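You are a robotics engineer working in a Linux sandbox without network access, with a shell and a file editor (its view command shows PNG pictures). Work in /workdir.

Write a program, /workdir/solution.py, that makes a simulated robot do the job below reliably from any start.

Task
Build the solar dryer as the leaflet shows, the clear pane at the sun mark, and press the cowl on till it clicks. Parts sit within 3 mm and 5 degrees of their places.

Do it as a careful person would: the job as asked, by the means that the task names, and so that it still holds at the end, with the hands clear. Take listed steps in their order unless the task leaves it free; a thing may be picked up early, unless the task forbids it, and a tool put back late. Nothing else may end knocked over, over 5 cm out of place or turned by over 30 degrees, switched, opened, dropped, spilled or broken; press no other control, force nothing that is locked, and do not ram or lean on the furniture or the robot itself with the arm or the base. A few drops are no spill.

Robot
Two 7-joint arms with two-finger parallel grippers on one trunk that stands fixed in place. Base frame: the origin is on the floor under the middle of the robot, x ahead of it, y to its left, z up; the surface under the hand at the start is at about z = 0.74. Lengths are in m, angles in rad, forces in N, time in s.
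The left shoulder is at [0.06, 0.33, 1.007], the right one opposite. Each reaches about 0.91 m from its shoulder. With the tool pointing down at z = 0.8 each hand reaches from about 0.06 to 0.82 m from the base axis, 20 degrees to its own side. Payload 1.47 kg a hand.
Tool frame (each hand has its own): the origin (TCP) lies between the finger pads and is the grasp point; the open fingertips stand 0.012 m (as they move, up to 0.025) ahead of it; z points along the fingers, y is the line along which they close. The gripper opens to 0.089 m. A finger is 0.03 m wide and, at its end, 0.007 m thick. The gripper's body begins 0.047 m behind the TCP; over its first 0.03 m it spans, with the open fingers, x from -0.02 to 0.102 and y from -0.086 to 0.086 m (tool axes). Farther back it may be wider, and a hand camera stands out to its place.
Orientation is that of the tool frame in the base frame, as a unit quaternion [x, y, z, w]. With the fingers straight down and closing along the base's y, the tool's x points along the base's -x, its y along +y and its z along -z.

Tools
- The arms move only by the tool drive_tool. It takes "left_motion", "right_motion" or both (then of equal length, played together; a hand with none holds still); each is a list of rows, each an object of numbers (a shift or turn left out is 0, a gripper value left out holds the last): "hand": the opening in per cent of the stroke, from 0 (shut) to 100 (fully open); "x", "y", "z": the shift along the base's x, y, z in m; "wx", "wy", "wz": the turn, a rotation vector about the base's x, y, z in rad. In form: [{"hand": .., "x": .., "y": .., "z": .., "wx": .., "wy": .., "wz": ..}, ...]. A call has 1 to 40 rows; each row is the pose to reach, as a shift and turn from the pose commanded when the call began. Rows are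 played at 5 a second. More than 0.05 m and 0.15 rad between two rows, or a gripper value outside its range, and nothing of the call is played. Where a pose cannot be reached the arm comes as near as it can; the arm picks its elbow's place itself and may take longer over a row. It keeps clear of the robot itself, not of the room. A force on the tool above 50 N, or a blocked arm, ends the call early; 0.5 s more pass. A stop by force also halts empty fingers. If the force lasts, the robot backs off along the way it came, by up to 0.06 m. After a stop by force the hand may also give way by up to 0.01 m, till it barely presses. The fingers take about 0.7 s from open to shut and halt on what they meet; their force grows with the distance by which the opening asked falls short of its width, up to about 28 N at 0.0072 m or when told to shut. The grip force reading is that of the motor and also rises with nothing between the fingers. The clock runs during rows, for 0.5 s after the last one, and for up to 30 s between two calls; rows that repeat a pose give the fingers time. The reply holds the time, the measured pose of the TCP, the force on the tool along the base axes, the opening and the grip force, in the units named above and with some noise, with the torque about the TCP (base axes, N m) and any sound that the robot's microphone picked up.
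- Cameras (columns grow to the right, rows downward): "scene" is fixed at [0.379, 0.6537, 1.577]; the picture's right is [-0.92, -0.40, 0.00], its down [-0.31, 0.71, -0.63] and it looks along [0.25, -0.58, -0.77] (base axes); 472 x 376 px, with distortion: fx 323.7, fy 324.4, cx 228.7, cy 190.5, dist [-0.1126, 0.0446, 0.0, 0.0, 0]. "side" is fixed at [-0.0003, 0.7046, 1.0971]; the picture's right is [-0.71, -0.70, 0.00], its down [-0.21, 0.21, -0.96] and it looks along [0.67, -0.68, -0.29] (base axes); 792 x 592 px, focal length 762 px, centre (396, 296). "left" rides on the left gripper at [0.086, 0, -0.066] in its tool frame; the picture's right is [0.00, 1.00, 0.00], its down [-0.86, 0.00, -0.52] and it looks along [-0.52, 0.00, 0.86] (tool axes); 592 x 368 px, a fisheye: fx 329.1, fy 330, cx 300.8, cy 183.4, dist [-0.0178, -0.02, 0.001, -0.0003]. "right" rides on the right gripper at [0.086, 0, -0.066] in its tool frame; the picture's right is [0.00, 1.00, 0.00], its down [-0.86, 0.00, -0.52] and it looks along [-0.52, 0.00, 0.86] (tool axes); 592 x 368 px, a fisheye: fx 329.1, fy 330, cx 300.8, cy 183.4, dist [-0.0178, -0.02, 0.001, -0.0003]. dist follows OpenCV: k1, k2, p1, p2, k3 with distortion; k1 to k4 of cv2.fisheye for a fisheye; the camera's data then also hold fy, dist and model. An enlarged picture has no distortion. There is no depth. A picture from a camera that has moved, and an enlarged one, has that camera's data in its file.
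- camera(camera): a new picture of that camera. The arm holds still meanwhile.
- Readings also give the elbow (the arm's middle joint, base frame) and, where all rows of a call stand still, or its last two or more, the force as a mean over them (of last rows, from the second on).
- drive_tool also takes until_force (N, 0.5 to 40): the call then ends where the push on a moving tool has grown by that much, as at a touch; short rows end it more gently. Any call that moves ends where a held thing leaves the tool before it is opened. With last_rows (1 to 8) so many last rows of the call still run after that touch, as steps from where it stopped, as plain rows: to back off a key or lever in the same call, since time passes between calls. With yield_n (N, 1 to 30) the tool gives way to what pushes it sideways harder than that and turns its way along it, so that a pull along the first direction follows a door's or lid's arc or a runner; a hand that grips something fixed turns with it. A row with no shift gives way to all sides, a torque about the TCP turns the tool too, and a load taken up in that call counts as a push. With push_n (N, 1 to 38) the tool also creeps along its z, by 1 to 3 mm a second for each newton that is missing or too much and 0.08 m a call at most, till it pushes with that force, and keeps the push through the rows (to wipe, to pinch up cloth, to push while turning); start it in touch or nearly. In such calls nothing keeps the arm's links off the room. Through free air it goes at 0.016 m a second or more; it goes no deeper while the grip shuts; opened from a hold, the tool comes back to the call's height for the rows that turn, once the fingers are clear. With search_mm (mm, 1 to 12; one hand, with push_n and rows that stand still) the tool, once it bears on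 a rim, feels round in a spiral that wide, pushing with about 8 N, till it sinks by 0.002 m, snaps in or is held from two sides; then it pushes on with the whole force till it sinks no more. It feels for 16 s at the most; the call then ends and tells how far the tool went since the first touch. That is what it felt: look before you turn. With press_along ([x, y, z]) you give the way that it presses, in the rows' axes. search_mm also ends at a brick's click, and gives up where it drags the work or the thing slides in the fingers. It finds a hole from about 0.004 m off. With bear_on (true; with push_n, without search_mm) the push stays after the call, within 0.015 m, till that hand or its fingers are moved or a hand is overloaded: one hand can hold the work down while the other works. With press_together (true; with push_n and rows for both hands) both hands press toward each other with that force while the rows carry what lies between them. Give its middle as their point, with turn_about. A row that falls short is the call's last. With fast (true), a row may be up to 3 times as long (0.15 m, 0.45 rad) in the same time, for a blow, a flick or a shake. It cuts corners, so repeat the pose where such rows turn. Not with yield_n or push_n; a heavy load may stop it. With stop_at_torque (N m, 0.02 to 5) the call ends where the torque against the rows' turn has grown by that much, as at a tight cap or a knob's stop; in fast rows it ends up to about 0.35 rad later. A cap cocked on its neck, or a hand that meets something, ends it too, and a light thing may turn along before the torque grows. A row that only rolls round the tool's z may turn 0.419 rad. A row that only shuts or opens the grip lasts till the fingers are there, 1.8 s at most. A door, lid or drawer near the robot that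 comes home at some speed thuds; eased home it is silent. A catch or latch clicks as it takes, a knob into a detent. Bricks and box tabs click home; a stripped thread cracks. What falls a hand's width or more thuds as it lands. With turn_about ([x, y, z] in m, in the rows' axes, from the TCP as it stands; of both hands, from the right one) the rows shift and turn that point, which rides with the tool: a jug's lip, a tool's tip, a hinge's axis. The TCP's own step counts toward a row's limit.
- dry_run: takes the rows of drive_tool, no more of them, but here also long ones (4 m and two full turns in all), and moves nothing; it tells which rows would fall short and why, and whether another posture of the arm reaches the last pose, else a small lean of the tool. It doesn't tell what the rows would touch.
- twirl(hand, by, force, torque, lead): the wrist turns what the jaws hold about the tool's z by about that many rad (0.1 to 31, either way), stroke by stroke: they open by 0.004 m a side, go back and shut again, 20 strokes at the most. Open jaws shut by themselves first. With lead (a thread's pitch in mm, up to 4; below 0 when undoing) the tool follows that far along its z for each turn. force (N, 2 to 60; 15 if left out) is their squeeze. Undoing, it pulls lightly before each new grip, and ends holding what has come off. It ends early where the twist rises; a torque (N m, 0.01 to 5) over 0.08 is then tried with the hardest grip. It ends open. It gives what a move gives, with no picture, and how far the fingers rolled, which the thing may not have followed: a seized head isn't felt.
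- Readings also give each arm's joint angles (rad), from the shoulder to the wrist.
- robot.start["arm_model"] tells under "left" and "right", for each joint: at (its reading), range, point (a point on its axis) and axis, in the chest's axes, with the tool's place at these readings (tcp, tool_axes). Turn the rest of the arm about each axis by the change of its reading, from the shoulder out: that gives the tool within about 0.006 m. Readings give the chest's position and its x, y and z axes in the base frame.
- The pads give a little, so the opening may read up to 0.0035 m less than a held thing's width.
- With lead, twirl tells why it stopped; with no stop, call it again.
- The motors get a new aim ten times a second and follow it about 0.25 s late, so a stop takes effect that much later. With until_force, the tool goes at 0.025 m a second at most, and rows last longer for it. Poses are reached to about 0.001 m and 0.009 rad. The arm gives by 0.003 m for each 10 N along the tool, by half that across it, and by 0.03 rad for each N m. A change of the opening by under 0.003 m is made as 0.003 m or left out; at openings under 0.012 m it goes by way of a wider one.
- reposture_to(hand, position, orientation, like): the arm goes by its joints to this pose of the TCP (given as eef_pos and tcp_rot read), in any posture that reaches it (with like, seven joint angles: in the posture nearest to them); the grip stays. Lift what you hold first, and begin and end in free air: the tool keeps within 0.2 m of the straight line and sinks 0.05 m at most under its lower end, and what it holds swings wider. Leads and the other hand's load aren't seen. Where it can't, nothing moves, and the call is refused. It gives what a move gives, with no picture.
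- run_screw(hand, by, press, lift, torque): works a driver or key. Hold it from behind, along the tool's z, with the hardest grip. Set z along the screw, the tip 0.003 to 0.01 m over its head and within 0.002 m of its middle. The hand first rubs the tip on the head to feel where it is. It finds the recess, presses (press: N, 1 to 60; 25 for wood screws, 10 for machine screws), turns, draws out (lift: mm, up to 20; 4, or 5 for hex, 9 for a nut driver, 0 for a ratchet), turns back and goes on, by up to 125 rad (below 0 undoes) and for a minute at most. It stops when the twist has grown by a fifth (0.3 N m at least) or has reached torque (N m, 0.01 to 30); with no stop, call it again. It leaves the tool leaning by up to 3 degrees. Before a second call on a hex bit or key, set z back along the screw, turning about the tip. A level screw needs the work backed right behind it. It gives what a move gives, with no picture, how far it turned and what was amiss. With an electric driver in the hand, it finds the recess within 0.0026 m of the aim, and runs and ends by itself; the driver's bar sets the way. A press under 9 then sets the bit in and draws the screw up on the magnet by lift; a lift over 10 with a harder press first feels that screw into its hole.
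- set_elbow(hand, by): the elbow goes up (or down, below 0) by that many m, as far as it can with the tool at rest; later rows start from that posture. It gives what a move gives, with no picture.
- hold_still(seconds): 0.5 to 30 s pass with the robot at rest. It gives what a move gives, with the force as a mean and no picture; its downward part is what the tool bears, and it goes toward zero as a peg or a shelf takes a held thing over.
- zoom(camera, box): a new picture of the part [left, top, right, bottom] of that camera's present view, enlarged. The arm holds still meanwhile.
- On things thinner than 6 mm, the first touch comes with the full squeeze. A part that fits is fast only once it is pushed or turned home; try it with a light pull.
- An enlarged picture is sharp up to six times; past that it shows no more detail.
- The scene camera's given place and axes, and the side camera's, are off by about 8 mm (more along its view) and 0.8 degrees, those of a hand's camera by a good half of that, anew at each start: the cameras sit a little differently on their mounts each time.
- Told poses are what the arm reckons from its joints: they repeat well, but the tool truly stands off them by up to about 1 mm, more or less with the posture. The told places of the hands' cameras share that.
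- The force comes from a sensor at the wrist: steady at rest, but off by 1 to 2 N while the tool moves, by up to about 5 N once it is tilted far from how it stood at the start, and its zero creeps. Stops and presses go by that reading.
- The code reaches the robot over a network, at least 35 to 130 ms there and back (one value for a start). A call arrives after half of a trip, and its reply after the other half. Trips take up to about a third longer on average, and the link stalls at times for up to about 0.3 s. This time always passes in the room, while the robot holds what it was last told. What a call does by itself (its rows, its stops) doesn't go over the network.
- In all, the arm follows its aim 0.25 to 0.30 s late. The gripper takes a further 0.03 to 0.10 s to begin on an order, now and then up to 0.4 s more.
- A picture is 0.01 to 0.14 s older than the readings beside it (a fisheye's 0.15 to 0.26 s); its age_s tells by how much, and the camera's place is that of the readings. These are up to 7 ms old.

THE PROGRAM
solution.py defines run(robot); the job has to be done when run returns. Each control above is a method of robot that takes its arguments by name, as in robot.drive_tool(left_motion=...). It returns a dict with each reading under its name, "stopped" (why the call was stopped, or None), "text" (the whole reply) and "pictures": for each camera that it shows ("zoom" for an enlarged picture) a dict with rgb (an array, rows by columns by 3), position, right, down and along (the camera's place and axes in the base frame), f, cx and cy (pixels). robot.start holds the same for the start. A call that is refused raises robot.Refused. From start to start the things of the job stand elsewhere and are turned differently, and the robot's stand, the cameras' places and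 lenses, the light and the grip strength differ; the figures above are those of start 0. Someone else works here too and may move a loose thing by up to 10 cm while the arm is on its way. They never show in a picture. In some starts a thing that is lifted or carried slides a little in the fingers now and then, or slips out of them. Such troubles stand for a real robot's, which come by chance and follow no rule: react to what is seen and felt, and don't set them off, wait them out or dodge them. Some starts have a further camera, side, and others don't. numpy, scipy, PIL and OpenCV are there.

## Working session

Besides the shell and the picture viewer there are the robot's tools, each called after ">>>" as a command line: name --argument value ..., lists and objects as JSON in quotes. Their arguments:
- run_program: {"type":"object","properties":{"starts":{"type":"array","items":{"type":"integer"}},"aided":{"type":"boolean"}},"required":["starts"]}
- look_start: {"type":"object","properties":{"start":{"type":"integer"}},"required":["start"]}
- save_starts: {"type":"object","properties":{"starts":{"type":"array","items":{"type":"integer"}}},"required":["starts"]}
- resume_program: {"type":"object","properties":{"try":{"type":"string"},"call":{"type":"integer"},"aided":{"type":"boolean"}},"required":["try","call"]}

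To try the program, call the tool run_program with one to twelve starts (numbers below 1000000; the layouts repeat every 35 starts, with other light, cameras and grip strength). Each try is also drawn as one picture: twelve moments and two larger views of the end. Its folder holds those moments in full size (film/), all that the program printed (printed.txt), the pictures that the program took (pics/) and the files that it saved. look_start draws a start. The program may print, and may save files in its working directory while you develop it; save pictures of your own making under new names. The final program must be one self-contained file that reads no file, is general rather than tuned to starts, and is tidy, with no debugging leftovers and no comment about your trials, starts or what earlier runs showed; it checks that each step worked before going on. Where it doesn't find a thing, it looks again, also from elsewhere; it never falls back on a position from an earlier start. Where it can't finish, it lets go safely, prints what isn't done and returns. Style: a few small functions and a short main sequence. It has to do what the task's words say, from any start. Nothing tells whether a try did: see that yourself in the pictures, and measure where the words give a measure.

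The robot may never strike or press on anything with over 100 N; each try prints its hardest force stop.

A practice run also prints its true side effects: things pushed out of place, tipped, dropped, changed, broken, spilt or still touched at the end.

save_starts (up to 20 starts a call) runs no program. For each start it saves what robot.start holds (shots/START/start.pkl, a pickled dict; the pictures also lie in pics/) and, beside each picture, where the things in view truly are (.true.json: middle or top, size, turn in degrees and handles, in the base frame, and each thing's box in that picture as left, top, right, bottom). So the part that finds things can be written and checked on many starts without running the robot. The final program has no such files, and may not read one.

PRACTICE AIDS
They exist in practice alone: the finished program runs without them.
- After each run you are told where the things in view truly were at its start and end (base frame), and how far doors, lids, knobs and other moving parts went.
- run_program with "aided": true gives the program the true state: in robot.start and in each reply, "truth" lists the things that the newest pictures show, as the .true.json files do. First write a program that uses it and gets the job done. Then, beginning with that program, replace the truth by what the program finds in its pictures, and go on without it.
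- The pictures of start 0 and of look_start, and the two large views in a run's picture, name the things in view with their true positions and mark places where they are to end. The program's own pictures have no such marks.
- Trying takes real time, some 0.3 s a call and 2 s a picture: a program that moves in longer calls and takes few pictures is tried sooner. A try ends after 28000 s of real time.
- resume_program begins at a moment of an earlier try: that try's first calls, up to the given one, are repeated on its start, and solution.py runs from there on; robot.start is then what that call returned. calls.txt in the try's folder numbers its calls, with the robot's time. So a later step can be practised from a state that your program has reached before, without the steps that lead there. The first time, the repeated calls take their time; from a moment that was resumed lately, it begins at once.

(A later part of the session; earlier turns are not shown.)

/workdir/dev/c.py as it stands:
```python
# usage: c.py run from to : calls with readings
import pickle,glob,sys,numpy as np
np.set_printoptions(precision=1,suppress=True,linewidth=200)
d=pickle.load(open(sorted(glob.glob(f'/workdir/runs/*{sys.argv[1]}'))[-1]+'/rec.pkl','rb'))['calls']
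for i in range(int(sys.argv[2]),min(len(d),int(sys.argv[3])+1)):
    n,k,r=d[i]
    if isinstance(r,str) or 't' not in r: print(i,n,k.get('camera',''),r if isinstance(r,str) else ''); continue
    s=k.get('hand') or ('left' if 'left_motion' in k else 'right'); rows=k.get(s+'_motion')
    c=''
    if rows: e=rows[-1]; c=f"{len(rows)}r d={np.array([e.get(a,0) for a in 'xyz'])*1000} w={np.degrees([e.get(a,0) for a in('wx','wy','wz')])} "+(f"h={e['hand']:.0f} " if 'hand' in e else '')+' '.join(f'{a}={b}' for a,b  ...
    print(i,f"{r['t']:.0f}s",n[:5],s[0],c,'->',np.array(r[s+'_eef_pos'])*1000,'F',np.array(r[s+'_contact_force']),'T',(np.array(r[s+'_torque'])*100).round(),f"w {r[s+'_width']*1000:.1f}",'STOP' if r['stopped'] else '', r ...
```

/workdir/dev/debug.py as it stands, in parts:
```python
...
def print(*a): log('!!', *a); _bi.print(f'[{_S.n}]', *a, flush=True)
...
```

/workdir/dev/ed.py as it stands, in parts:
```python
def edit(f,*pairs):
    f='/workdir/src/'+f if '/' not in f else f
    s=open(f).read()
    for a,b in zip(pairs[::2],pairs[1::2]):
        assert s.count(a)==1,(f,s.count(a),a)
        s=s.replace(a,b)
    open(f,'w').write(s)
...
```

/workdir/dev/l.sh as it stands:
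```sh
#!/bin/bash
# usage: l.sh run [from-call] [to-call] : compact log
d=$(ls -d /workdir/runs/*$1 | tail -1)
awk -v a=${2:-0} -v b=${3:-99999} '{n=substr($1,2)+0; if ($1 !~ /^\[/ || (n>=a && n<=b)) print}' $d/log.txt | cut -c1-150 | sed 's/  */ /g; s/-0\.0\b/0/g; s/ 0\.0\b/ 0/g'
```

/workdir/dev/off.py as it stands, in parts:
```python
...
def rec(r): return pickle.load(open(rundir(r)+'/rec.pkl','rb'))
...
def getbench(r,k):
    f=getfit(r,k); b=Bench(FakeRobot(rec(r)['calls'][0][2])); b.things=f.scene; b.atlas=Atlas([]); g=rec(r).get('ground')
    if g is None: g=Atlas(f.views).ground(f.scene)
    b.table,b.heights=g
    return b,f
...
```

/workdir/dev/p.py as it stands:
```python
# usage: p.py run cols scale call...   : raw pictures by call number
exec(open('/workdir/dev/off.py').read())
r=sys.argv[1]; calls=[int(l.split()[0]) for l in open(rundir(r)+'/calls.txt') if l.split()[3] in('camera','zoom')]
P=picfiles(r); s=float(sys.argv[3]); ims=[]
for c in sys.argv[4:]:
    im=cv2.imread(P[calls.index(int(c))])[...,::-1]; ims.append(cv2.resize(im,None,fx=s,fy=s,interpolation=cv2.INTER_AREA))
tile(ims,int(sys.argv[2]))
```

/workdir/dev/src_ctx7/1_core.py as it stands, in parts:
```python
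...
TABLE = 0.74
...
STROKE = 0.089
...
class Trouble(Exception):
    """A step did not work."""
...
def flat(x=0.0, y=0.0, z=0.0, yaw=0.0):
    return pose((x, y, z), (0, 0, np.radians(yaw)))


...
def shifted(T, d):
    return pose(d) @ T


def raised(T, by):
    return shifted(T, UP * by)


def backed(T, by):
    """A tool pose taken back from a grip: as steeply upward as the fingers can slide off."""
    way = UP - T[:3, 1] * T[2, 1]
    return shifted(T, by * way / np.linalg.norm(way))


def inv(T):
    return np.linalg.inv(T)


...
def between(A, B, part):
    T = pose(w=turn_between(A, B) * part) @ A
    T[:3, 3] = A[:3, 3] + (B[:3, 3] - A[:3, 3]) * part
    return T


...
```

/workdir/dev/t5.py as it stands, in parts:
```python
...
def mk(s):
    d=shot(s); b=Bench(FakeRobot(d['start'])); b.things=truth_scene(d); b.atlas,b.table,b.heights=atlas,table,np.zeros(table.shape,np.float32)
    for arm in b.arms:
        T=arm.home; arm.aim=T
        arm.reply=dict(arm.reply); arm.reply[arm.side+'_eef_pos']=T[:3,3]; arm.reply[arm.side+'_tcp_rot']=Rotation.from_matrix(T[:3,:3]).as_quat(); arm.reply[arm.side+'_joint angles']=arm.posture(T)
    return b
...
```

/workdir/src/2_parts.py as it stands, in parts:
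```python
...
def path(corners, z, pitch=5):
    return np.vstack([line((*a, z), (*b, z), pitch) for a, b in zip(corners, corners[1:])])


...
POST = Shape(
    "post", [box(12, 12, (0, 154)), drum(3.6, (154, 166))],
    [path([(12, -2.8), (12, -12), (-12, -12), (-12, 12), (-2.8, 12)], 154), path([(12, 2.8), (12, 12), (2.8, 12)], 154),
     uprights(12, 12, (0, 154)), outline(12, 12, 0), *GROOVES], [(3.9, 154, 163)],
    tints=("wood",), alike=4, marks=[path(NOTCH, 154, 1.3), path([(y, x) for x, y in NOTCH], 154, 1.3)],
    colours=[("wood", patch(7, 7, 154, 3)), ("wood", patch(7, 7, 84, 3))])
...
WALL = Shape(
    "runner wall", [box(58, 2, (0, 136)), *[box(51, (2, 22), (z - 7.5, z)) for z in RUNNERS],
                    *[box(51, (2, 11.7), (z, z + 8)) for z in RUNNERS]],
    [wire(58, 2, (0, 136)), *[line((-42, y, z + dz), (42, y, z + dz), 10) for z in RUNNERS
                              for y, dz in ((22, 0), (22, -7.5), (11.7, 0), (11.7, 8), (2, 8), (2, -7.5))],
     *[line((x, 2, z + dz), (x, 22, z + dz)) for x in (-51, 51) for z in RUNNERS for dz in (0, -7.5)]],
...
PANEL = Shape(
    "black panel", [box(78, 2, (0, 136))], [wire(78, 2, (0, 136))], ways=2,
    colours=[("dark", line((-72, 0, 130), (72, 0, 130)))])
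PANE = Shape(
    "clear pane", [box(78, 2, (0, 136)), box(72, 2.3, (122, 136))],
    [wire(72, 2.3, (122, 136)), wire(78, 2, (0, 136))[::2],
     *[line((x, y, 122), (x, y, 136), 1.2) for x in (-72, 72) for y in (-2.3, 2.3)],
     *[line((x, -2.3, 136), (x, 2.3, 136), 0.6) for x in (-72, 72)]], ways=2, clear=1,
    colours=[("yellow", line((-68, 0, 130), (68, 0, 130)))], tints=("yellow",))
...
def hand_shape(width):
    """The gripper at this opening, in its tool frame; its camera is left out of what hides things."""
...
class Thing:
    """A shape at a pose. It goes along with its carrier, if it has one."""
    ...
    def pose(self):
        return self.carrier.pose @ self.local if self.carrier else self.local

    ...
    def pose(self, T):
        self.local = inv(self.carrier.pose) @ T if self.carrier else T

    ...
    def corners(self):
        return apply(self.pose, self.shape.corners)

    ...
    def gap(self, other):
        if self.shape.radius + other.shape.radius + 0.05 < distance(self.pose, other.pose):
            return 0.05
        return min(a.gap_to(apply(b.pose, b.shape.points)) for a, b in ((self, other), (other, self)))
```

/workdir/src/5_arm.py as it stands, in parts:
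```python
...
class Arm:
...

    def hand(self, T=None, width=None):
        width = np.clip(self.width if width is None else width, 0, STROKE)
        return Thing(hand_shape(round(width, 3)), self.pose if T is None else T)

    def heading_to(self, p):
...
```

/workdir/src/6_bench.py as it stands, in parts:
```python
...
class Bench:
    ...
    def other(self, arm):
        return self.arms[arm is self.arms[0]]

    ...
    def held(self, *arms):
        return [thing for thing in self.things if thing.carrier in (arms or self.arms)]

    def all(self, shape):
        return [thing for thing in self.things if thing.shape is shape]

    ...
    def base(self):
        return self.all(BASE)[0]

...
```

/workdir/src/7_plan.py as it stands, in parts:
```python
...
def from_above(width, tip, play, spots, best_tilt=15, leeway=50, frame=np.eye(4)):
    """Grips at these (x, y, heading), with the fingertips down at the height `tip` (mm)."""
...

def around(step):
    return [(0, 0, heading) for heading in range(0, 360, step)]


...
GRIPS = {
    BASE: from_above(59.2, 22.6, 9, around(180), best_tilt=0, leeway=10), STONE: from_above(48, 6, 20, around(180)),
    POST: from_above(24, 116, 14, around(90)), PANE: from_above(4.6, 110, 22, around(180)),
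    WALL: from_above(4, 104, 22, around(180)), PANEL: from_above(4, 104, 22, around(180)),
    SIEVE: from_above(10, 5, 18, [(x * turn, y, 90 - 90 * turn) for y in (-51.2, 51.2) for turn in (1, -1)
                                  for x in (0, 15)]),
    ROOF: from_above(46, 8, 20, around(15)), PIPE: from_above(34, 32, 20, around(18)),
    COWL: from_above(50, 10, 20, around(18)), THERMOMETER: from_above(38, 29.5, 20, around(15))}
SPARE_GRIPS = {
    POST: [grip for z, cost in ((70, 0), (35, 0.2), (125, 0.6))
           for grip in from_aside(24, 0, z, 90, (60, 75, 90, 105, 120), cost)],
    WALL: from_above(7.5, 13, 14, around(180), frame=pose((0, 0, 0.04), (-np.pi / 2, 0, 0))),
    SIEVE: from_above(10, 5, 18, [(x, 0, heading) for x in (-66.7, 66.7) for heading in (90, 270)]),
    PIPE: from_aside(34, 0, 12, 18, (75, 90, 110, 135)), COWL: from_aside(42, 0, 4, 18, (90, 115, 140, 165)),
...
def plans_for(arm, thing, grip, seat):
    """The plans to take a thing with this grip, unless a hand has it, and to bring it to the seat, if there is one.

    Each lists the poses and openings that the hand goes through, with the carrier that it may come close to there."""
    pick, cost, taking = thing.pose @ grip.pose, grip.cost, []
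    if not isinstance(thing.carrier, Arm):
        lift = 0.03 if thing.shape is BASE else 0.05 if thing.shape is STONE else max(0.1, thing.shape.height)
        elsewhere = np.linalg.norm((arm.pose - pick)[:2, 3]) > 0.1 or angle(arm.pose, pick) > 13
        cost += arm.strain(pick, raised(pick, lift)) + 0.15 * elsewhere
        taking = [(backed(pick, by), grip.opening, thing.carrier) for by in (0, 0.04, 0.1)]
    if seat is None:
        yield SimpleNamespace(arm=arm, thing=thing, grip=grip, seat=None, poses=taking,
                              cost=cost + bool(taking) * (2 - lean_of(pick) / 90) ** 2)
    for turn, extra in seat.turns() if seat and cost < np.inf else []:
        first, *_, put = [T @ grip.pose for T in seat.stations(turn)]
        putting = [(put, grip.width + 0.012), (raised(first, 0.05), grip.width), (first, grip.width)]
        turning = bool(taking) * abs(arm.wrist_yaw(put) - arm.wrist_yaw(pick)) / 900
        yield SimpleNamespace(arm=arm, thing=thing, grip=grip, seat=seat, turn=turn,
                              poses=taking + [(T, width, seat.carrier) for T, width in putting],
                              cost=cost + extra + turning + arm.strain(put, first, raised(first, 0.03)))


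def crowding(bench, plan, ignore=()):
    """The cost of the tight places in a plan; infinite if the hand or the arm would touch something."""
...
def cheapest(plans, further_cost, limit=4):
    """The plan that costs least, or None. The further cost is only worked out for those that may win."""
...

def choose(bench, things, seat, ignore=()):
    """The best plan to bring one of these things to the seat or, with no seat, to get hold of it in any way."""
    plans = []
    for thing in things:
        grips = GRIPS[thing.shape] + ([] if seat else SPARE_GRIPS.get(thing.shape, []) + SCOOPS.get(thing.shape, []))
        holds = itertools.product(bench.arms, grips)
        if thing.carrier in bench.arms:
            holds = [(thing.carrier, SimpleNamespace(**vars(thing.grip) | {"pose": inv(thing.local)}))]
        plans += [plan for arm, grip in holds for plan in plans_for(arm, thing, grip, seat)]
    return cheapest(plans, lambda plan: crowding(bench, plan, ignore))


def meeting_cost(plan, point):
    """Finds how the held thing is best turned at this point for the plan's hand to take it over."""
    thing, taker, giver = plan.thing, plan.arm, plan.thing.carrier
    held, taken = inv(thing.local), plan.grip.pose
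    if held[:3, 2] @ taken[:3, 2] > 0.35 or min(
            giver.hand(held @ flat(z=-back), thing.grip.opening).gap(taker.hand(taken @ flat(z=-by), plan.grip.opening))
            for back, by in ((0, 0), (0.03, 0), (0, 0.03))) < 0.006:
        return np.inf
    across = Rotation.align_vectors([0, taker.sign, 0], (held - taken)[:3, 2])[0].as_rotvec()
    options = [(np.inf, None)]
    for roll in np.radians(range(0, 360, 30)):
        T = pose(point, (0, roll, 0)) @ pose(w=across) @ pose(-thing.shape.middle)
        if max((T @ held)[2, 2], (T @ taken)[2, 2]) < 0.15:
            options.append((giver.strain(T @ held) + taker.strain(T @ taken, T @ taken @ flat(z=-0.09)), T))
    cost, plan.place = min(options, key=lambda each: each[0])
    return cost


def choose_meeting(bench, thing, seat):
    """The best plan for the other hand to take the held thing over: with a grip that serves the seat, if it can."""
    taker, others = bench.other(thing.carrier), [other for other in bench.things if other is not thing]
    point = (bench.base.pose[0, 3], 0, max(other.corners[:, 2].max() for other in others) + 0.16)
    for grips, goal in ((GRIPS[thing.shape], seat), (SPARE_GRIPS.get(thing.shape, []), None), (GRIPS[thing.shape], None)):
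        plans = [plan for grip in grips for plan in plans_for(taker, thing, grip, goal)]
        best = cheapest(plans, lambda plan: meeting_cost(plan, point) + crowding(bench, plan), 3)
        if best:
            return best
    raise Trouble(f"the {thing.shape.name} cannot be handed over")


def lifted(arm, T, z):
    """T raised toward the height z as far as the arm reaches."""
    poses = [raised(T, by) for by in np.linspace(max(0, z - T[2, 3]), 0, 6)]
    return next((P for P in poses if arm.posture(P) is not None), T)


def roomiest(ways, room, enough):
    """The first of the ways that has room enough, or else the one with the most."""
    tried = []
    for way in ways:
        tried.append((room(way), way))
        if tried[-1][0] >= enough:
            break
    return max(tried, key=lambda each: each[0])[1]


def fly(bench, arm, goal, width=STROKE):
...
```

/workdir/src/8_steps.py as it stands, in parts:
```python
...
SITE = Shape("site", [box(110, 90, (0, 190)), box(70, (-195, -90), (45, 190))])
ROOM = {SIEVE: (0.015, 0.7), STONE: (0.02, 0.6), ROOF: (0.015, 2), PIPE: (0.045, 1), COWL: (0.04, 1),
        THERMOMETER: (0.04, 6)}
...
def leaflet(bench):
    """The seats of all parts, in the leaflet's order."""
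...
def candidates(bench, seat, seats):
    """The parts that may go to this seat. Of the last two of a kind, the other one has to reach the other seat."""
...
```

View /workdir/dev/m.png

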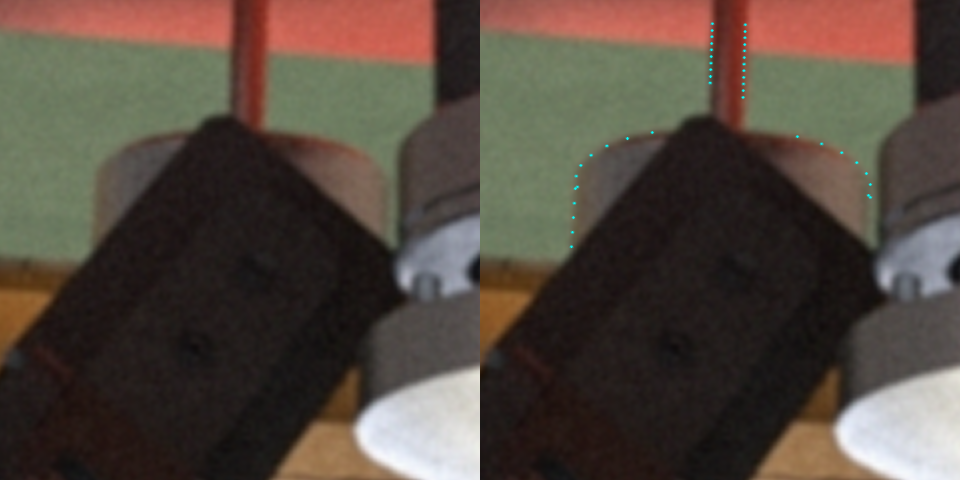

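```bash
cd /workdir; dev/l.sh 025_start52 760 2000 | grep -v 'fit#' | grep -v 'plan .* None' | cut -c1-190 | head -60; python - <<'E'
exec(open('/workdir/dev/off.py').read())
last=None
for n,(name,kw,r) in enumerate(rec('025_start52')['calls']):
    if isinstance(r,dict) and r.get('truth') and n>540:
        c=[x for x in r['truth'] if 'roof' in x['name']]
        if c:
            s=(tuple(np.round(np.array(c[0]['centre'])*200)),c[0]['tilt'])
            if s!=last: print(n,name,c[0]['centre'],c[0]['tilt'])
            last=s
E
```

```text
[761 1276s] IN thermometer False rel goal -0.9 2.0 33.6 0 -0.3 -0.2 F [-0.6 0.7 -1.7] calls 37
[762 1277s] !! Trying again: the thermometer did not go in.
[769 1289s] spot base 0.22 565.0 4.0 740.0 0 0 -90.1 moved 3
[770 1289s] MOUNT thermometer
[770 1289s] plan thermometer right cost 2.32 pick [ 350. -520. 1150.] hd -0 tilt 25 put [526. -53. 941.] hd -10
[770 1289s] way [ 350 -520 970] [ 519 -410 970] [ 618 -347 970] [ 618 -347 970] [ 560 -161 970] [ 550 -130 970] [ 550 -130 1016] [ 536 -84 10
[781 1310s] lookout 13 521.1 139.6 1057.5 180.0 29.0 100.0
[791 1323s] IN thermometer False rel goal -0.5 0.1 32.9 0.1 0.3 0.1 F [-1. 0.3 -1.8] calls 6
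[807 1340s] IN thermometer False rel goal 0.5 -1.0 32.8 -0.1 0.4 0 F [-0.9 0.4 -1.7] calls 12
[850 1383s] IN thermometer False rel goal -0.6 2.1 33.3 0.1 0.1 0.1 F [-0.3 0.7 -2. ] calls 39
[891 1424s] IN thermometer False rel goal -0.4 2.1 33.3 0.2 -0.2 0.2 F [-0.7 0.6 -2.1] calls 37
[892 1425s] !! Trying again: the thermometer did not go in.
[899 1436s] spot base 0.24 565.1 4.1 740.0 0 0 -90.3 moved 3
[900 1436s] MOUNT thermometer
[900 1436s] plan thermometer right cost 2.34 pick [ 350. -521. 1150.] hd -0 tilt 25 put [526. -53. 941.] hd -11
[900 1436s] way [ 350 -520 970] [ 511 -452 970] [ 618 -406 970] [ 618 -406 970] [ 563 -194 970] [ 544 -123 970] [ 544 -123 1020] [ 531 -70 10
[911 1459s] lookout 13 521.3 139.5 1057.9 180.0 29.0 100.0
[921 1472s] IN thermometer False rel goal -0.1 0 33.8 0.1 0.2 0.1 F [-0.7 0.7 -1.4] calls 6
[940 1492s] IN thermometer False rel goal 0.3 -1.4 32.9 0 0 0.1 F [-0.7 0.8 -1.7] calls 15
[978 1529s] IN thermometer False rel goal -0.1 1.8 33.6 0.1 0 -0.1 F [-0.4 0.5 -1.6] calls 34
[1018 1569s] IN thermometer False rel goal -1.2 1.7 34.0 -0.2 0.1 0.1 F [-0.3 0.5 -1.7] calls 36
[1019 1570s] !! Trying again: the thermometer did not go in.
[1021 1575s] plan table right cost 2.31 pick [524. -54. 980.] hd -11 tilt 37 put [ 524. -172. 798.] hd 89
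[1021 1575s] way [ 523 -54 1059] [ 530 -69 1059] [ 530 -69 1014] [ 583 -173 1014] [ 583 -173 1014] [ 524 -172 1014]
[1038 1602s] spot base 0.25 564.5 4.0 740.0 0 0 -90.7 moved 3
[1039 1602s] MOUNT thermometer
[1039 1602s] plan thermometer right cost 1.82 pick [ 536. -163. 799.] hd 165 tilt 42 put [526. -53. 943.] hd -15
[1044 1617s] spot thermometer 0.11 540.9 -128.7 740.0 0 0 90.1 moved 35
[1069 1665s] examine#526 thermometer 0.32 from [ 528. -123. 760.] to [ 525. -125. 759.] lean 57
[1069 1665s] FOUND thermometer True [ 521. -137. 750.] lean 57 yaw 8 truth [ 522. -137. 752.] tilt 58 yaw 8.0
[1069 1665s] plan None right cost 1.55 pick [ 525. -135. 772.] hd -112 tilt 34 put [ 525. -135. 772.] hd -112
[1071 1700s] plan None right cost 1.41 pick [ 523. -137. 772.] hd -110 tilt 33 put [ 523. -137. 772.] hd -110
[1073 1735s] TEXT heard: thud, thud
[1078 1741s] !! Trying again: the thermometer was not gripped.
[1084 1751s] spot base 0.14 570.2 -128.7 740.0 0 0 1.0 moved 133
[1099 1772s] spot base 0.10 530.4 -42.4 740.0 0 0 0.6 moved 57
[1119 1817s] examine#594 thermometer 0.17 from [ 819. -198. 752.] to [ 816. -194. 759.] lean 84
[1125 1843s] examine#641 thermometer 0.21 from [ 810. -223. 777.] to [ 822. -217. 765.] lean 90
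[1131 1868s] examine#688 thermometer 0.13 from [ 819. -229. 758.] to [ 823. -217. 758.] lean 174
[1131 1868s] FOUND thermometer False [ 0. 0. 20.] lean 0 yaw 0 truth [ 503. -186. 752.] tilt 57 yaw -71.0
[1131 1868s] !! Stopped: the thermometer was not found. Not done: thermometer.
[1132 1884s] END
541 drive_tool [0.566, 0.001, 0.915] 0
718 drive_tool [0.567, 0.003, 0.915] 0
719 drive_tool [0.567, 0.002, 0.915] 0
1073 drive_tool [0.58, -0.122, 0.869] 88
1075 drive_tool [0.575, -0.131, 0.866] 88
1077 drive_tool [0.581, -0.115, 0.868] 84
1078 drive_tool [0.549, -0.113, 0.851] 84
```

```bash
cd /workdir; python dev/c.py 025_start52 1067 1078 | cut -c1-220; python dev/p.py 025_start52 2 0.6 1071 1075
```

```text
1067 zoom right 
1068 1665s repos r  -> [ 525.  -190.  1040.7] F [ 0.   0.2 -0.3] T [-1.  0. -3.] w 88.8  
1069 zoom right 
1070 1700s repos r  -> [ 533.6 -138.6  980.1] F [0.2 0.7 0.2] T [-9.  0. -2.] w 88.8  
1071 zoom right 
1072 1733s drive r 1r d=[-4.5 -0.2  0. ] w=[-1.2 -3.2 -0.4] h=65  -> [ 529.4 -137.6  980.2] F [ 0.3  0.6 -0.6] T [-3.  2. -1.] w 57.9  
1073 1735s drive r 7r d=[   0.    0. -148.] w=[0. 0. 0.]  -> [ 529.6 -138.2  832. ] F [-0.5  0.1 -0.7] T [-6. -7. -6.] w 57.9  
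1074 zoom right 
1075 1737s drive r 13r d=[ -4.4   5.8 -59.7] w=[-0.   0.   0.8] until_force=7 -> [ 527.7 -137.8  814.3] F [-0.9 -2.5 -1. ] T [ 2. -1.  6.] w 57.9 STOP 
1076 1739s drive r 3r d=[0. 0. 0.] w=[0. 0. 0.] h=65  -> [ 527.7 -137.7  814.3] F [-0.7 -2.9 -0.8] T [ 3. -2.  8.] w 57.9  
1077 1740s drive r 5r d=[ 3.8 -1.1 39.8] w=[0. 0. 0.]  -> [ 531.9 -137.7  854.1] F [ 0.1 -0.8 -1.3] T [-1.  4.  0.] w 57.9  
1078 1741s drive r 2r d=[ 0.  0. 70.] w=[0. 0. 0.]  -> [ 531.9 -137.4  925. ] F [ 0.1  0.5 -0.5] T [-2.  0. -4.] w 57.9  Traceback (most recent call last):
  File "/workdir/dev/p.py", line 6, in <module>
    im=cv2.imread(P[calls.index(int(c))])[...,::-1]; ims.append(cv2.resize(im,None,fx=s,fy=s,interpolation=cv2.INTER_AREA))
                    ~~~~~~~~~~~^^^^^^^^
ValueError: 1075 is not in list
```

```bash
cd /workdir; grep -n '^\[107[14] ' runs/025_start52/log.txt | cut -c1-150; cat > dev/t20.py <<'E'
exec(open('/workdir/dev/off.py').read())
r='025_start52'
k=[i for i,f in enumerate(rec(r)['fits']) if f['n']==1071][-1]
b,f=getbench(r,k); arm=b.arms[1]; arm.reply=rec(r)['calls'][1072][2]
for z in np.arange(0.98,0.76,-0.02):
    T=arm.pose; T[2,3]=z; h=arm.hand(T)
    g=sorted((h.gap(t),t.shape.name) for t in b.things if t is not f.thing)[0]
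    print(round(z,2),round(g[0]*1000),g[1])
E
python dev/t20.py
```

```text
513:[1071 1700s]     fit#573 thermometer + r 0.58 d= -0.5 -1.2 -0.0 0.0 -0.0 1.8
514:[1071 1700s]     fit#574 thermometer + r 0.61 d= 0.0 -0.1 -0.0 0.0 0.0 -0.1
515:[1071 1700s]   plan thermometer None
516:[1071 1700s]   plan thermometer None
517:[1071 1700s]   plan None right cost 1.41 pick [ 523. -137.  772.] hd -110 tilt 33 put [ 523. -137.  772.] hd -110
519:[1074 1735s]     fit#575 thermometer + r 0.55 d= -0.1 4.2 0.0 -0.0 -0.0 0.7
520:[1074 1735s]     fit#576 thermometer + r 0.55 d= 0.0 0.1 0.0 -0.0 0.0 0.1
0.98 41 roof
0.96 24 roof
0.94 12 roof
0.92 0 roof
0.9 2 roof
0.88 9 post
0.86 9 post
0.84 8 post
0.82 8 post
0.8 10 post
0.78 6 base
```

```bash
cd /workdir; dev/l.sh 025_start50 170 420 | grep -v 'fit#' | grep -v 'plan .* None$' | cut -c1-190 | head -70;  python - <<'E'
exec(open('/workdir/dev/off.py').read())
last=None
for n,(name,kw,r) in enumerate(rec('025_start50')['calls']):
    if isinstance(r,dict) and r.get('truth') and n>170:
        c=[x for x in r['truth'] if ('post' in x['name'] or 'stand' in x['name']) and x['centre'][1]>0.2]
        s=[(x['name'][-7:],*np.round(np.array(x['centre'])*100).astype(int).tolist(),x['tilt']) for x in c]
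        if s and s!=last and name!='zoom': print(n,name[:5],s); last=s
E
```

```text
[176 348s] IN stone True rel goal 0.1 -0.1 -0.2 0 -0.2 -0.1 F [ 0.5 0.4 -2.1] calls 4
[181 353s] SEATED stone True -0.1 0 -0.1 0 0 0
[182 358s] MOUNT post
[182 358s] plan post left cost 0.29 pick [594. 405. 890.] hd 17 tilt 10 put [ 569. -129. 892.] hd -90
[187 365s] plan post left cost 0.78 pick [597. 406. 888.] hd 17 tilt 0 put [ 569. -132. 890.] hd 90
[192 375s] took, width 0.0239
[194 378s] drawn load 0.40
[194 378s] way [596 406 954] [595 356 954] [ 595 356 1004] [ 594 331 1004] [ 594 331 1052] [ 586 57 1052] [586 57 954] [583 -43 954] [583 -43 
[195 380s] stopped: stopped in row 2 (left hand): the held thing left the tool; the commanded pose is now the measured one
[195 380s] !! Trying again: the post slipped out.
[224 432s] examine#133 post 0.28 from [673. 430. 825.] to [686. 432. 820.] lean 2
[230 448s] examine#154 post 0.27 from [672. 429. 820.] to [684. 434. 818.] lean 2
[236 465s] examine#175 post 0.31 from [598. 409. 822.] to [686. 434. 815.] lean 2
[236 465s] FOUND post True [688. 435. 823.] lean 0 yaw -70 truth [667. 426. 829.] tilt 14 yaw -73.0
[236 465s] MOUNT post
[236 465s] plan post left cost 1.35 pick [688. 435. 882.] hd 20 tilt 0 put [ 569. -132. 890.] hd 180
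[239 474s] spot post 0.26 675.0 431.5 740.0 0 0 8.2 moved 14
[260 511s] examine#211 post 0.30 from [598. 405. 823.] to [686. 434. 816.] lean 1
[260 511s] FOUND post True [686. 435. 823.] lean 0 yaw -69 truth [667. 426. 829.] tilt 14 yaw -73.0
[260 511s] plan post left cost 1.44 pick [686. 435. 882.] hd 21 tilt 0 put [ 569. -132. 890.] hd 180
[263 521s] spot post 0.35 664.5 428.7 740.0 0 0 8.2 moved 23
[284 557s] examine#247 post 0.24 from [687. 450. 827.] to [685. 432. 814.] lean 1
[290 575s] examine#268 post 0.21 from [610. 412. 808.] to [691. 433. 815.] lean 5
[296 592s] examine#289 post 0.25 from [669. 435. 825.] to [671. 428. 821.] lean 10
[296 592s] FOUND post True [672. 428. 827.] lean 10 yaw -73 truth [667. 426. 829.] tilt 14 yaw -73.0
[296 592s] plan None left cost 0.61 pick [677. 430. 889.] hd 17 tilt 9 put [677. 430. 889.] hd 17
[298 602s] plan None left cost 0.48 pick [676. 430. 889.] hd 17 tilt 9 put [676. 430. 889.] hd 17
[303 611s] took, width 0.0239
[304 613s] meet right seat False cost 0.00 504.4 -62.3 1026.7 -54.0 0 0 grip 0 -18.1 70.0 -90.0 -90.0 0
[306 618s] TEXT heard: thud, thud
[322 653s] HANDED to right 0.0239
[322 653s] meet left seat True cost 0.65 515.6 -40.5 1007.5 -32.1 8.4 28.6 grip 12.1 0 146.1 180.0 -42.0 180.0
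[340 696s] HANDED to left 0.0239
[340 696s] plan post left cost 0.29 pick [ 431. 140. 1174.] hd -0 tilt 25 put [ 569. -120. 894.] hd -90
[340 696s] way [430 140 956] [560 10 956] [560 10 956] [ 569 -120 956]
[344 705s] lookout 17 369.2 -89.0 1014.5 180.0 29.0 180.0
[354 721s] IN post True rel goal -0.1 -0.1 -0.2 0 0.1 0.2 F [ 0. -1.4 2.6] calls 6
[359 725s] SEATED post True 0.1 0 -0.1 0 0.1 0.1
[360 730s] MOUNT post
[360 730s] plan post left cost 0.17 pick [647. 427. 892.] hd -73 tilt 18 put [570. 46. 893.] hd -90
[364 734s] spot stand 0.14 600.4 384.2 740.0 0 0 122.1 moved 33
[379 755s] spot stand 0.14 481.6 504.3 740.0 0 0 -91.1 moved 139
[379 755s] !! Trying again: the stand was not found.
[381 759s] MOUNT post
[381 759s] plan post left cost 0.17 pick [647. 427. 892.] hd -73 tilt 18 put [570. 44. 893.] hd -90
[385 765s] spot stand 0.13 601.1 384.1 740.0 0 0 121.7 moved 34
[400 788s] spot stand 0.20 484.6 477.5 740.0 0 0 -90.3 moved 117
[400 788s] plan post left cost 0.26 pick [485. 554. 892.] hd 90 tilt 18 put [564. 38. 893.] hd -0
[403 795s] spot stand 0.13 526.8 621.1 740.0 0 0 -116.3 moved 150
[418 818s] spot stand 0.18 565.3 621.2 740.0 0 0 -173.4 moved 165
[418 818s] plan post left cost 0.16 pick [642. 630. 892.] hd 7 tilt 18 put [564. 38. 893.] hd -0
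173 drive [('ed post', 49, 37, 83, 0), ('ed post', 55, 39, 83, 0), ('ed post', 60, 40, 83, 0), ('ed post', 65, 42, 83, 0)]
194 drive [('ed post', 49, 37, 83, 0), ('ed post', 55, 39, 83, 0), ('ed post', 60, 40, 85, 0), ('ed post', 65, 42, 83, 0)]
195 drive [('ed post', 49, 37, 83, 0), ('ed post', 55, 39, 83, 0), ('ed post', 62, 41, 83, 15), ('ed post', 67, 43, 83, 15)]
196 hold_ [('ed post', 49, 37, 83, 0), ('ed post', 55, 39, 83, 0), ('ed post', 62, 41, 83, 15), ('ed post', 67, 43, 83, 14)]
304 drive [('ed post', 50, 38, 83, 5), ('ed post', 55, 39, 84, 5), ('ed post', 62, 41, 84, 10), ('ed post', 67, 43, 85, 10)]
305 drive [('ed post', 48, 37, 97, 25), ('ed post', 53, 39, 98, 25), ('ed post', 59, 40, 99, 24), ('ed post', 67, 43, 101, 5)]
306 repos [('ed post', 48, 56, 75, 90), ('ed post', 55, 52, 75, 90), ('ed post', 60, 45, 75, 90)]
```

```bash
cd /workdir; cat dev/t5.py; cat dev/ed.py; grep -h '^\[.* site' runs/02[2-5]*/log.txt | awk '$NF=="[]"{print $4,$5,$9}' | awk '{printf "%d,%d,%d  ",$1,$2,$3}' | fold -w 200
```

```text
exec(open('/workdir/dev/off.py').read())
# offline planning on the truth of all saved starts
d0=loadrun(RUNS[1]); eyes=pickle.load(open('/workdir/dev/eyes.pkl','rb'))
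for v in d0['S']: v.hands=[Thing(hand_shape(STROKE),vtcp(v))]
for h,a in d0['arms'].items(): a.eye_error=eyes[RUNS[1],h]
atlas=Atlas(d0['S']); table,_=atlas.ground(truth_scene(d0))
def mk(s):
    d=shot(s); b=Bench(FakeRobot(d['start'])); b.things=truth_scene(d); b.atlas,b.table,b.heights=atlas,table,np.zeros(table.shape,np.float32)
    for arm in b.arms:
        T=arm.home; arm.aim=T
        arm.reply=dict(arm.reply); arm.reply[arm.side+'_eef_pos']=T[:3,3]; arm.reply[arm.side+'_tcp_rot']=Rotation.from_matrix(T[:3,:3]).as_quat(); arm.reply[arm.side+'_joint angles']=arm.posture(T)
    return b
def draw(im,t,col,T=None):
    for so in t.shape.solids[:2]:
        P=apply(t.pose if T is None else T,so.points); uv=np.c_[(0.7-P[:,1])*330,(1.05-P[:,0])*330].astype(np.int32)
        cv2.polylines(im,[cv2.convexHull(uv)],True,col,1)
def planall(b,full=True):
    out=[]; im=np.full((290,480,3),255,np.uint8)
    for t in b.things: draw(im,t,(0,0,0))
    for _ in range(8):
        site,way,near=choose_site(b)
        if not near: break
        t=near[0]; T=next(free_places(b,t,t.pose[:2,3],(0,45,-45,90),[site,way]))[0]; p=choose(b,[t],on_table(t.shape,T))
        out.append(f'shift {t.shape.name} {distance(T,t.pose)*100:.0f}cm {p and round(p.cost,2)}'); t.pose=T; draw(im,t,(0,160,0))
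    draw(im,site,(255,0,0)); draw(im,way,(0,0,255))
    p=choose(b,[b.base],on_table(BASE,site.pose))
    out.append(f'base {show(b.base.pose)[[0,1,5]].round()} -> {show(site.pose)[[0,1,5]].round()} {p and (p.arm.side[0],round(p.cost,2))}'); b.base.pose=site.pose
    seats=leaflet(b)
    for s in seats if full else []:
        things=[t for t in b.all(s.shape) if t not in [e.part for e in seats]]
        p=choose(b,things,s); t=p.thing if p else things[0]
        if not p:
            def mv(b,t,T):
                q=choose(b,[t],on_table(t.shape,T))
                if q: out.append(f'[nearer {q.arm.side[0]}{q.cost:.1f} {show(T)[[0,1,5]].round()}]'); t.pose=T
                return q is not None
            globals()['move_to']=mv
            try: bring_nearer(b,t,s); p=choose(b,things,s)
            except Trouble: pass
        out.append(f'{s.name[:3]}:{p.arm.side[0]}{p.cost:.1f}' if p else f'{s.name}:NONE')
        t.carrier=s.carrier; t.local=s.local; s.part=t
    return out,im
if __name__=='__main__':
    ims=[]
    for s in map(int,sys.argv[2:]):
        t0=time.time()
        try:
            out,im=planall(mk(s),sys.argv[1]=='1'); cv2.putText(im,str(s),(5,20),0,.7,(0,0,0)); ims.append(im)
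        except Exception as e: out=[repr(e)]
        print(s,' '.join(out),f'({time.time()-t0:.0f}s)',flush=True)
    tile(ims,4)
def edit(f,*pairs):
    f='/workdir/src/'+f if '/' not in f else f
    s=open(f).read()
    for a,b in zip(pairs[::2],pairs[1::2]):
        assert s.count(a)==1,(f,s.count(a),a)
        s=s.replace(a,b)
    open(f,'w').write(s)
def between(f,a,b,new):
    f='/workdir/src/'+f if '/' not in f else f
    s=open(f).read(); assert s.count(a)==1,(a,s.count(a)); i=s.index(a); j=s.index(b,i+1) if b else len(s)
    open(f,'w').write(s[:i]+new+s[j:])
550,-57,-90  505,-90,-100  504,-89,-99  610,-135,-100  610,-135,-100  430,-45,-90  428,-45,-90  565,-90,-90  565,-90,-90  565,-89,-90  580,0,-90  580,0,-90  580,0,-89  565,0,-90  565,0,-90  490,-60,-9
0  490,-59,-90  490,30,-90  490,30,-90  535,-75,-90  534,-75,-89  578,-116,-95  550,-15,-90  596,-9,-90  695,-43,-91  548,-58,-90  490,-90,-90  489,-89,-89  557,0,-84  565,-45,-90  564,-44,-90  565,-9
0,-90  565,-89,-89  505,-90,-90  504,-90,-90  550,-15,-90  549,-14,-90  565,-45,-90  565,-44,-90  505,-15,-90  504,-15,-89  550,-15,-90  550,-14,-90  505,-45,-90  504,-44,-90  460,-60,-90  460,-59,-90
  565,0,-90  564,0,-90  625,-75,-90  624,-74,-90  580,0,-90  579,0,-89  460,-75,-90  460,-75,-89  
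```

```bash
cd /workdir; cat > dev/t21.py <<'E'
__name__='x'; exec(open('/workdir/dev/t5.py').read())
s=int(sys.argv[1])
for x in (0.43,0.5,0.56,0.6,0.63):
    row=[]
    for y in (0.06,0,-0.06,-0.12,-0.18):
        b=mk(s); b.base.pose=flat(x,y,TABLE,-90); seats=leaflet(b); cost=0; bad=''
        site=Thing(SITE,b.base.pose)
        for t in b.things:
            if t.shape in ROOM and site.gap(t)<0.02: t.pose=shifted(t.pose,(0,0,0)); t.away=True
        for q in seats:
            things=[t for t in b.all(q.shape) if t not in [e.part for e in seats]]
            ign=[t for t in b.things if getattr(t,'away',0) and t.carrier is None]
            if q.shape in (POST,WALL,PANE,PANEL):
                p=choose(b,candidates(b,q,seats),q,ign); t=p.thing if p else things[0]
                if p: cost=max(cost,p.cost)
                else: bad+=q.shape.name.split()[-1][:4]
            else: t=things[0]
            t.carrier=q.carrier; t.local=q.local; q.part=t
        row.append(f'{bad or round(cost,1):>12}')
    print(s,x,*row,flush=True)
E
(python dev/t21.py 18; python dev/t21.py 3) > dev/o1.txt & (python dev/t21.py 15;  python dev/t21.py 7) > dev/o2.txt; wait; cat dev/o1.txt dev/o2.txt
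```

```text
18 0.43          1.1          1.0          1.0          1.0     postwall
18 0.5          1.4          1.0          1.0          1.0         wall
18 0.56     wallpane         wall          1.1     wallpane wallwallpane
18 0.6     wallpane          1.4         pane wallwallpane postwallwallpane
18 0.63     panepane         pane wallwallpane wallwallpane postwallwallpane
3 0.43          1.0          1.0          1.0          1.0     postwall
3 0.5          1.0          1.0          1.0          1.0         wall
3 0.56         post          1.0          1.0     wallpane wallwallpane
3 0.6 postwallpane          1.3         pane wallwallpane postwallwallpane
3 0.63 postwallpane         pane wallwallpane wallwallpane postwallwallpane
15 0.43          1.5          0.9          0.9          0.9         wall
15 0.5 postwallpane         wall          0.9          0.9         wall
15 0.56         pane          1.0          1.2         wall     wallwall
15 0.6 postwallpane          1.5         wall     wallwall postwallwall
15 0.63 postpostwallpanepane         wall     wallwall     wallwall postwallwall
7 0.43          1.3          1.7          1.0          1.0          1.0
7 0.5 wallpanepane     wallpane          1.3          1.0          1.2
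7 0.56 wallpanepane     postpane          1.0          1.0     wallwall
7 0.6 wallpanepane postwallpane          2.1          1.1         post
7 0.63 wallpanepane postwallpane          1.3          1.3         post
```

```bash
cd /workdir; cp -r src dev/src_ctx8; python - <<'E'
import sys; sys.path.insert(0,'dev'); from ed import *
edit('7_plan.py',
'''        taking = [(backed(pick, by), grip.opening, thing.carrier) for by in (0, 0.04, 0.1)]
''','''        way_down = [pick, backed(pick, 0.03), *[raised(backed(pick, 0.06), by) for by in np.arange(0, 0.13, 0.025)]]
        taking = [(T, grip.opening, thing.carrier) for T in way_down if T[2, 3] < max(0.96, pick[2, 3] + 0.11)]
''',
'''def choose(bench, things, seat, ignore=()):''','''def present_grip(thing):
    return SimpleNamespace(**vars(thing.grip) | {"pose": inv(thing.local)})


def choose(bench, things, seat, ignore=()):''',
'''[(thing.carrier, SimpleNamespace(**vars(thing.grip) | {"pose": inv(thing.local)}))]''','''[(thing.carrier, present_grip(thing))]''',
'''def meeting_cost(plan, point):''','''def leave_room(*grips):
    """Whether two hands can hold a part at once with these grips, and can come and go."""
    def gap(*backs):
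        return Thing.gap(*[hand_at(grip.pose @ flat(z=-back), grip.opening) for grip, back in zip(grips, backs)])

    return grips[0].pose[:3, 2] @ grips[1].pose[:3, 2] < 0.35 and min(gap(0, 0), gap(0.03, 0), gap(0, 0.03)) > 0.006


def meeting_cost(plan, point):''',
'''    if held[:3, 2] @ taken[:3, 2] > 0.35 or min(
            giver.hand(held @ flat(z=-back), thing.grip.opening).gap(taker.hand(taken @ flat(z=-by), plan.grip.opening))
            for back, by in ((0, 0), (0.03, 0), (0, 0.03))) < 0.006:
''','''    if not leave_room(present_grip(thing), plan.grip):
''',
'''THERMOMETER: from_above(38, 29.5, 20, around(15))}''','''THERMOMETER: from_above(38, 29.5, 20, around(15, 5))}''',
'''def around(step):
    return [(0, 0, heading) for heading in range(0, 360, step)]''','''def around(step, ahead=0):
    return [(*flat(yaw=heading)[:2, 0] * ahead, heading) for heading in range(0, 360, step)]''')
between('7_plan.py','def choose_meeting','def lifted','''def choose_meeting(bench, thing, seat):
    """The best plan for the other hand to take the held thing over.

    Its grip serves the seat or, failing that, lets the first hand take the thing back with a grip that does."""
    giver, others = thing.carrier, [other for other in bench.things if other is not thing]
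    point = (bench.base.pose[0, 3], 0, max(other.corners[:, 2].max() for other in others) + 0.16)

    def plans(arm, grips, goal):
        return [plan for grip in grips.get(thing.shape, []) for plan in plans_for(arm, thing, grip, goal)]

    @functools.cache
    def wanted():
        serving = sorted(plans(giver, GRIPS, seat), key=lambda plan: plan.cost)
        return list(itertools.islice((plan.grip for plan in serving if plan.cost < 2 and crowding(bench, plan) < 1), 4))

    def further_cost(plan):
        cost = meeting_cost(plan, point) + crowding(bench, plan)
        goes_on = plan.seat or cost > 3 or not wanted() or any(leave_room(plan.grip, grip) for grip in wanted())
        return cost + 1.5 * (not goes_on)

    for grips, goal in ((GRIPS, seat), (SPARE_GRIPS, None), (GRIPS, None)):
        best = cheapest(plans(bench.other(giver), grips, goal), further_cost, 3)
        if best:
            return best
    raise Trouble(f"the {thing.shape.name} cannot be handed over")


''')
edit('5_arm.py','''    def hand(self, T=None, width=None):
        width = np.clip(self.width if width is None else width, 0, STROKE)
        return Thing(hand_shape(round(width, 3)), self.pose if T is None else T)
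''','''    def hand(self, T=None, width=None):
        return hand_at(self.pose if T is None else T, self.width if width is None else width)
''')
s=open('src/2_parts.py').read()
s+='''

def hand_at(T, width):
    return Thing(hand_shape(round(np.clip(width, 0, STROKE), 3)), T)
'''
open('src/2_parts.py','w').write(s)
E
tail -20 src/2_parts.py; cat dev/t10.py
```

```text
    def covers(self, points, margin):
        """Which of these points lie over or under the thing."""
        xy, corners = apply(inv(self.pose), points)[..., :2], self.shape.corners[:, :2]
        return ((xy > corners[0] - margin) & (xy < corners[-1] + margin)).all(-1)

    def gap_to(self, points, far=0.05):
        """About how near the nearest of these points is, up to `far`."""
        points, corners = apply(inv(self.pose), points), self.shape.corners
        points = points[((points > corners[0] - far) & (points < corners[-1] + far)).all(1)]
        return min(solid.heights(points).max(1).min(initial=far) for solid in self.shape.solids)

    def gap(self, other):
        if self.shape.radius + other.shape.radius + 0.05 < distance(self.pose, other.pose):
            return 0.05
        return min(a.gap_to(apply(b.pose, b.shape.points)) for a, b in ((self, other), (other, self)))


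def hand_at(T, width):
    return Thing(hand_shape(round(np.clip(width, 0, STROKE), 3)), T)
exec(open('/workdir/dev/t5.py').read().split("if __name__")[0])
# offline: plan the recovery of parts lying in some way
def sim(s,shape,lean,yaw,xy,roll=0):
    b=mk(s); b.base.pose=flat(.52,-.03,TABLE,-90); seats=leaflet(b)
    b.things=[t for t in b.things if t.root is b.base or t.shape is shape or t.root.shape in(RACK,STAND) or t.shape is ROOF or b.base.gap(t)>0.02]
    for seat in seats:
        t=[t for t in b.all(seat.shape) if t not in [e.part for e in seats]]
        if seat.shape is shape: t=t[0]; break
        if t: t=t[0]; t.carrier=seat.carrier; t.local=seat.local; seat.part=t
    t.carrier=None; T=flat(*xy,0,yaw)@pose(w=(np.radians(lean),0,0))@flat(yaw=roll); T[2,3]=TABLE-apply(T,shape.points)[:,2].min(); t.pose=T
    t0=time.time(); p=choose(b,[t],seat) or choose(b,[t],None)
    out=[shape.name,lean,yaw]
    if not p: return print(*out,'no pick')
    out+=[f'pick {p.arm.side[0]} {p.cost:.2f} z={p.grip.pose[2,3]*1000:.0f} tilt {180-lean_of(t.pose@p.grip.pose):.0f}']
    for _ in range(4):
        t.carrier,t.local,t.grip=p.arm,inv(p.grip.held),p.grip
        if p.seat: out+=['OK']; break
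        try: p=choose_meeting(b,t,seat)
        except Trouble as e: out+=[str(e)]; break
        G=p.place@p.grip.pose; H=p.place@inv(t.local)
        out+=[f'-> {p.arm.side[0]} {p.cost:.2f} q5/6/7 {np.degrees(t.carrier.posture(H)[4:]).round()} {np.degrees(p.arm.posture(G)[4:]).round()}']
    print(*out,f'{time.time()-t0:.0f}s',flush=True)
for a in [(THERMOMETER,180,0),(THERMOMETER,90,0),(THERMOMETER,90,90),(THERMOMETER,90,-90),(THERMOMETER,90,180),(THERMOMETER,59,90),(POST,90,90),(PIPE,90,0),(COWL,157,0),(WALL,90,0),(WALL,90,90),(WALL,-90,0),(WALL,-90,90),(WALL,-80,45),(PANEL,40,0),(PANEL,80,0),(ROOF,180,0),(ROOF,163,0),(SIEVE,180,0),(STONE,90,0),(SIEVE,60,0)]:
    sim(4,a[0],a[1],a[2],(.5,-.36))
```

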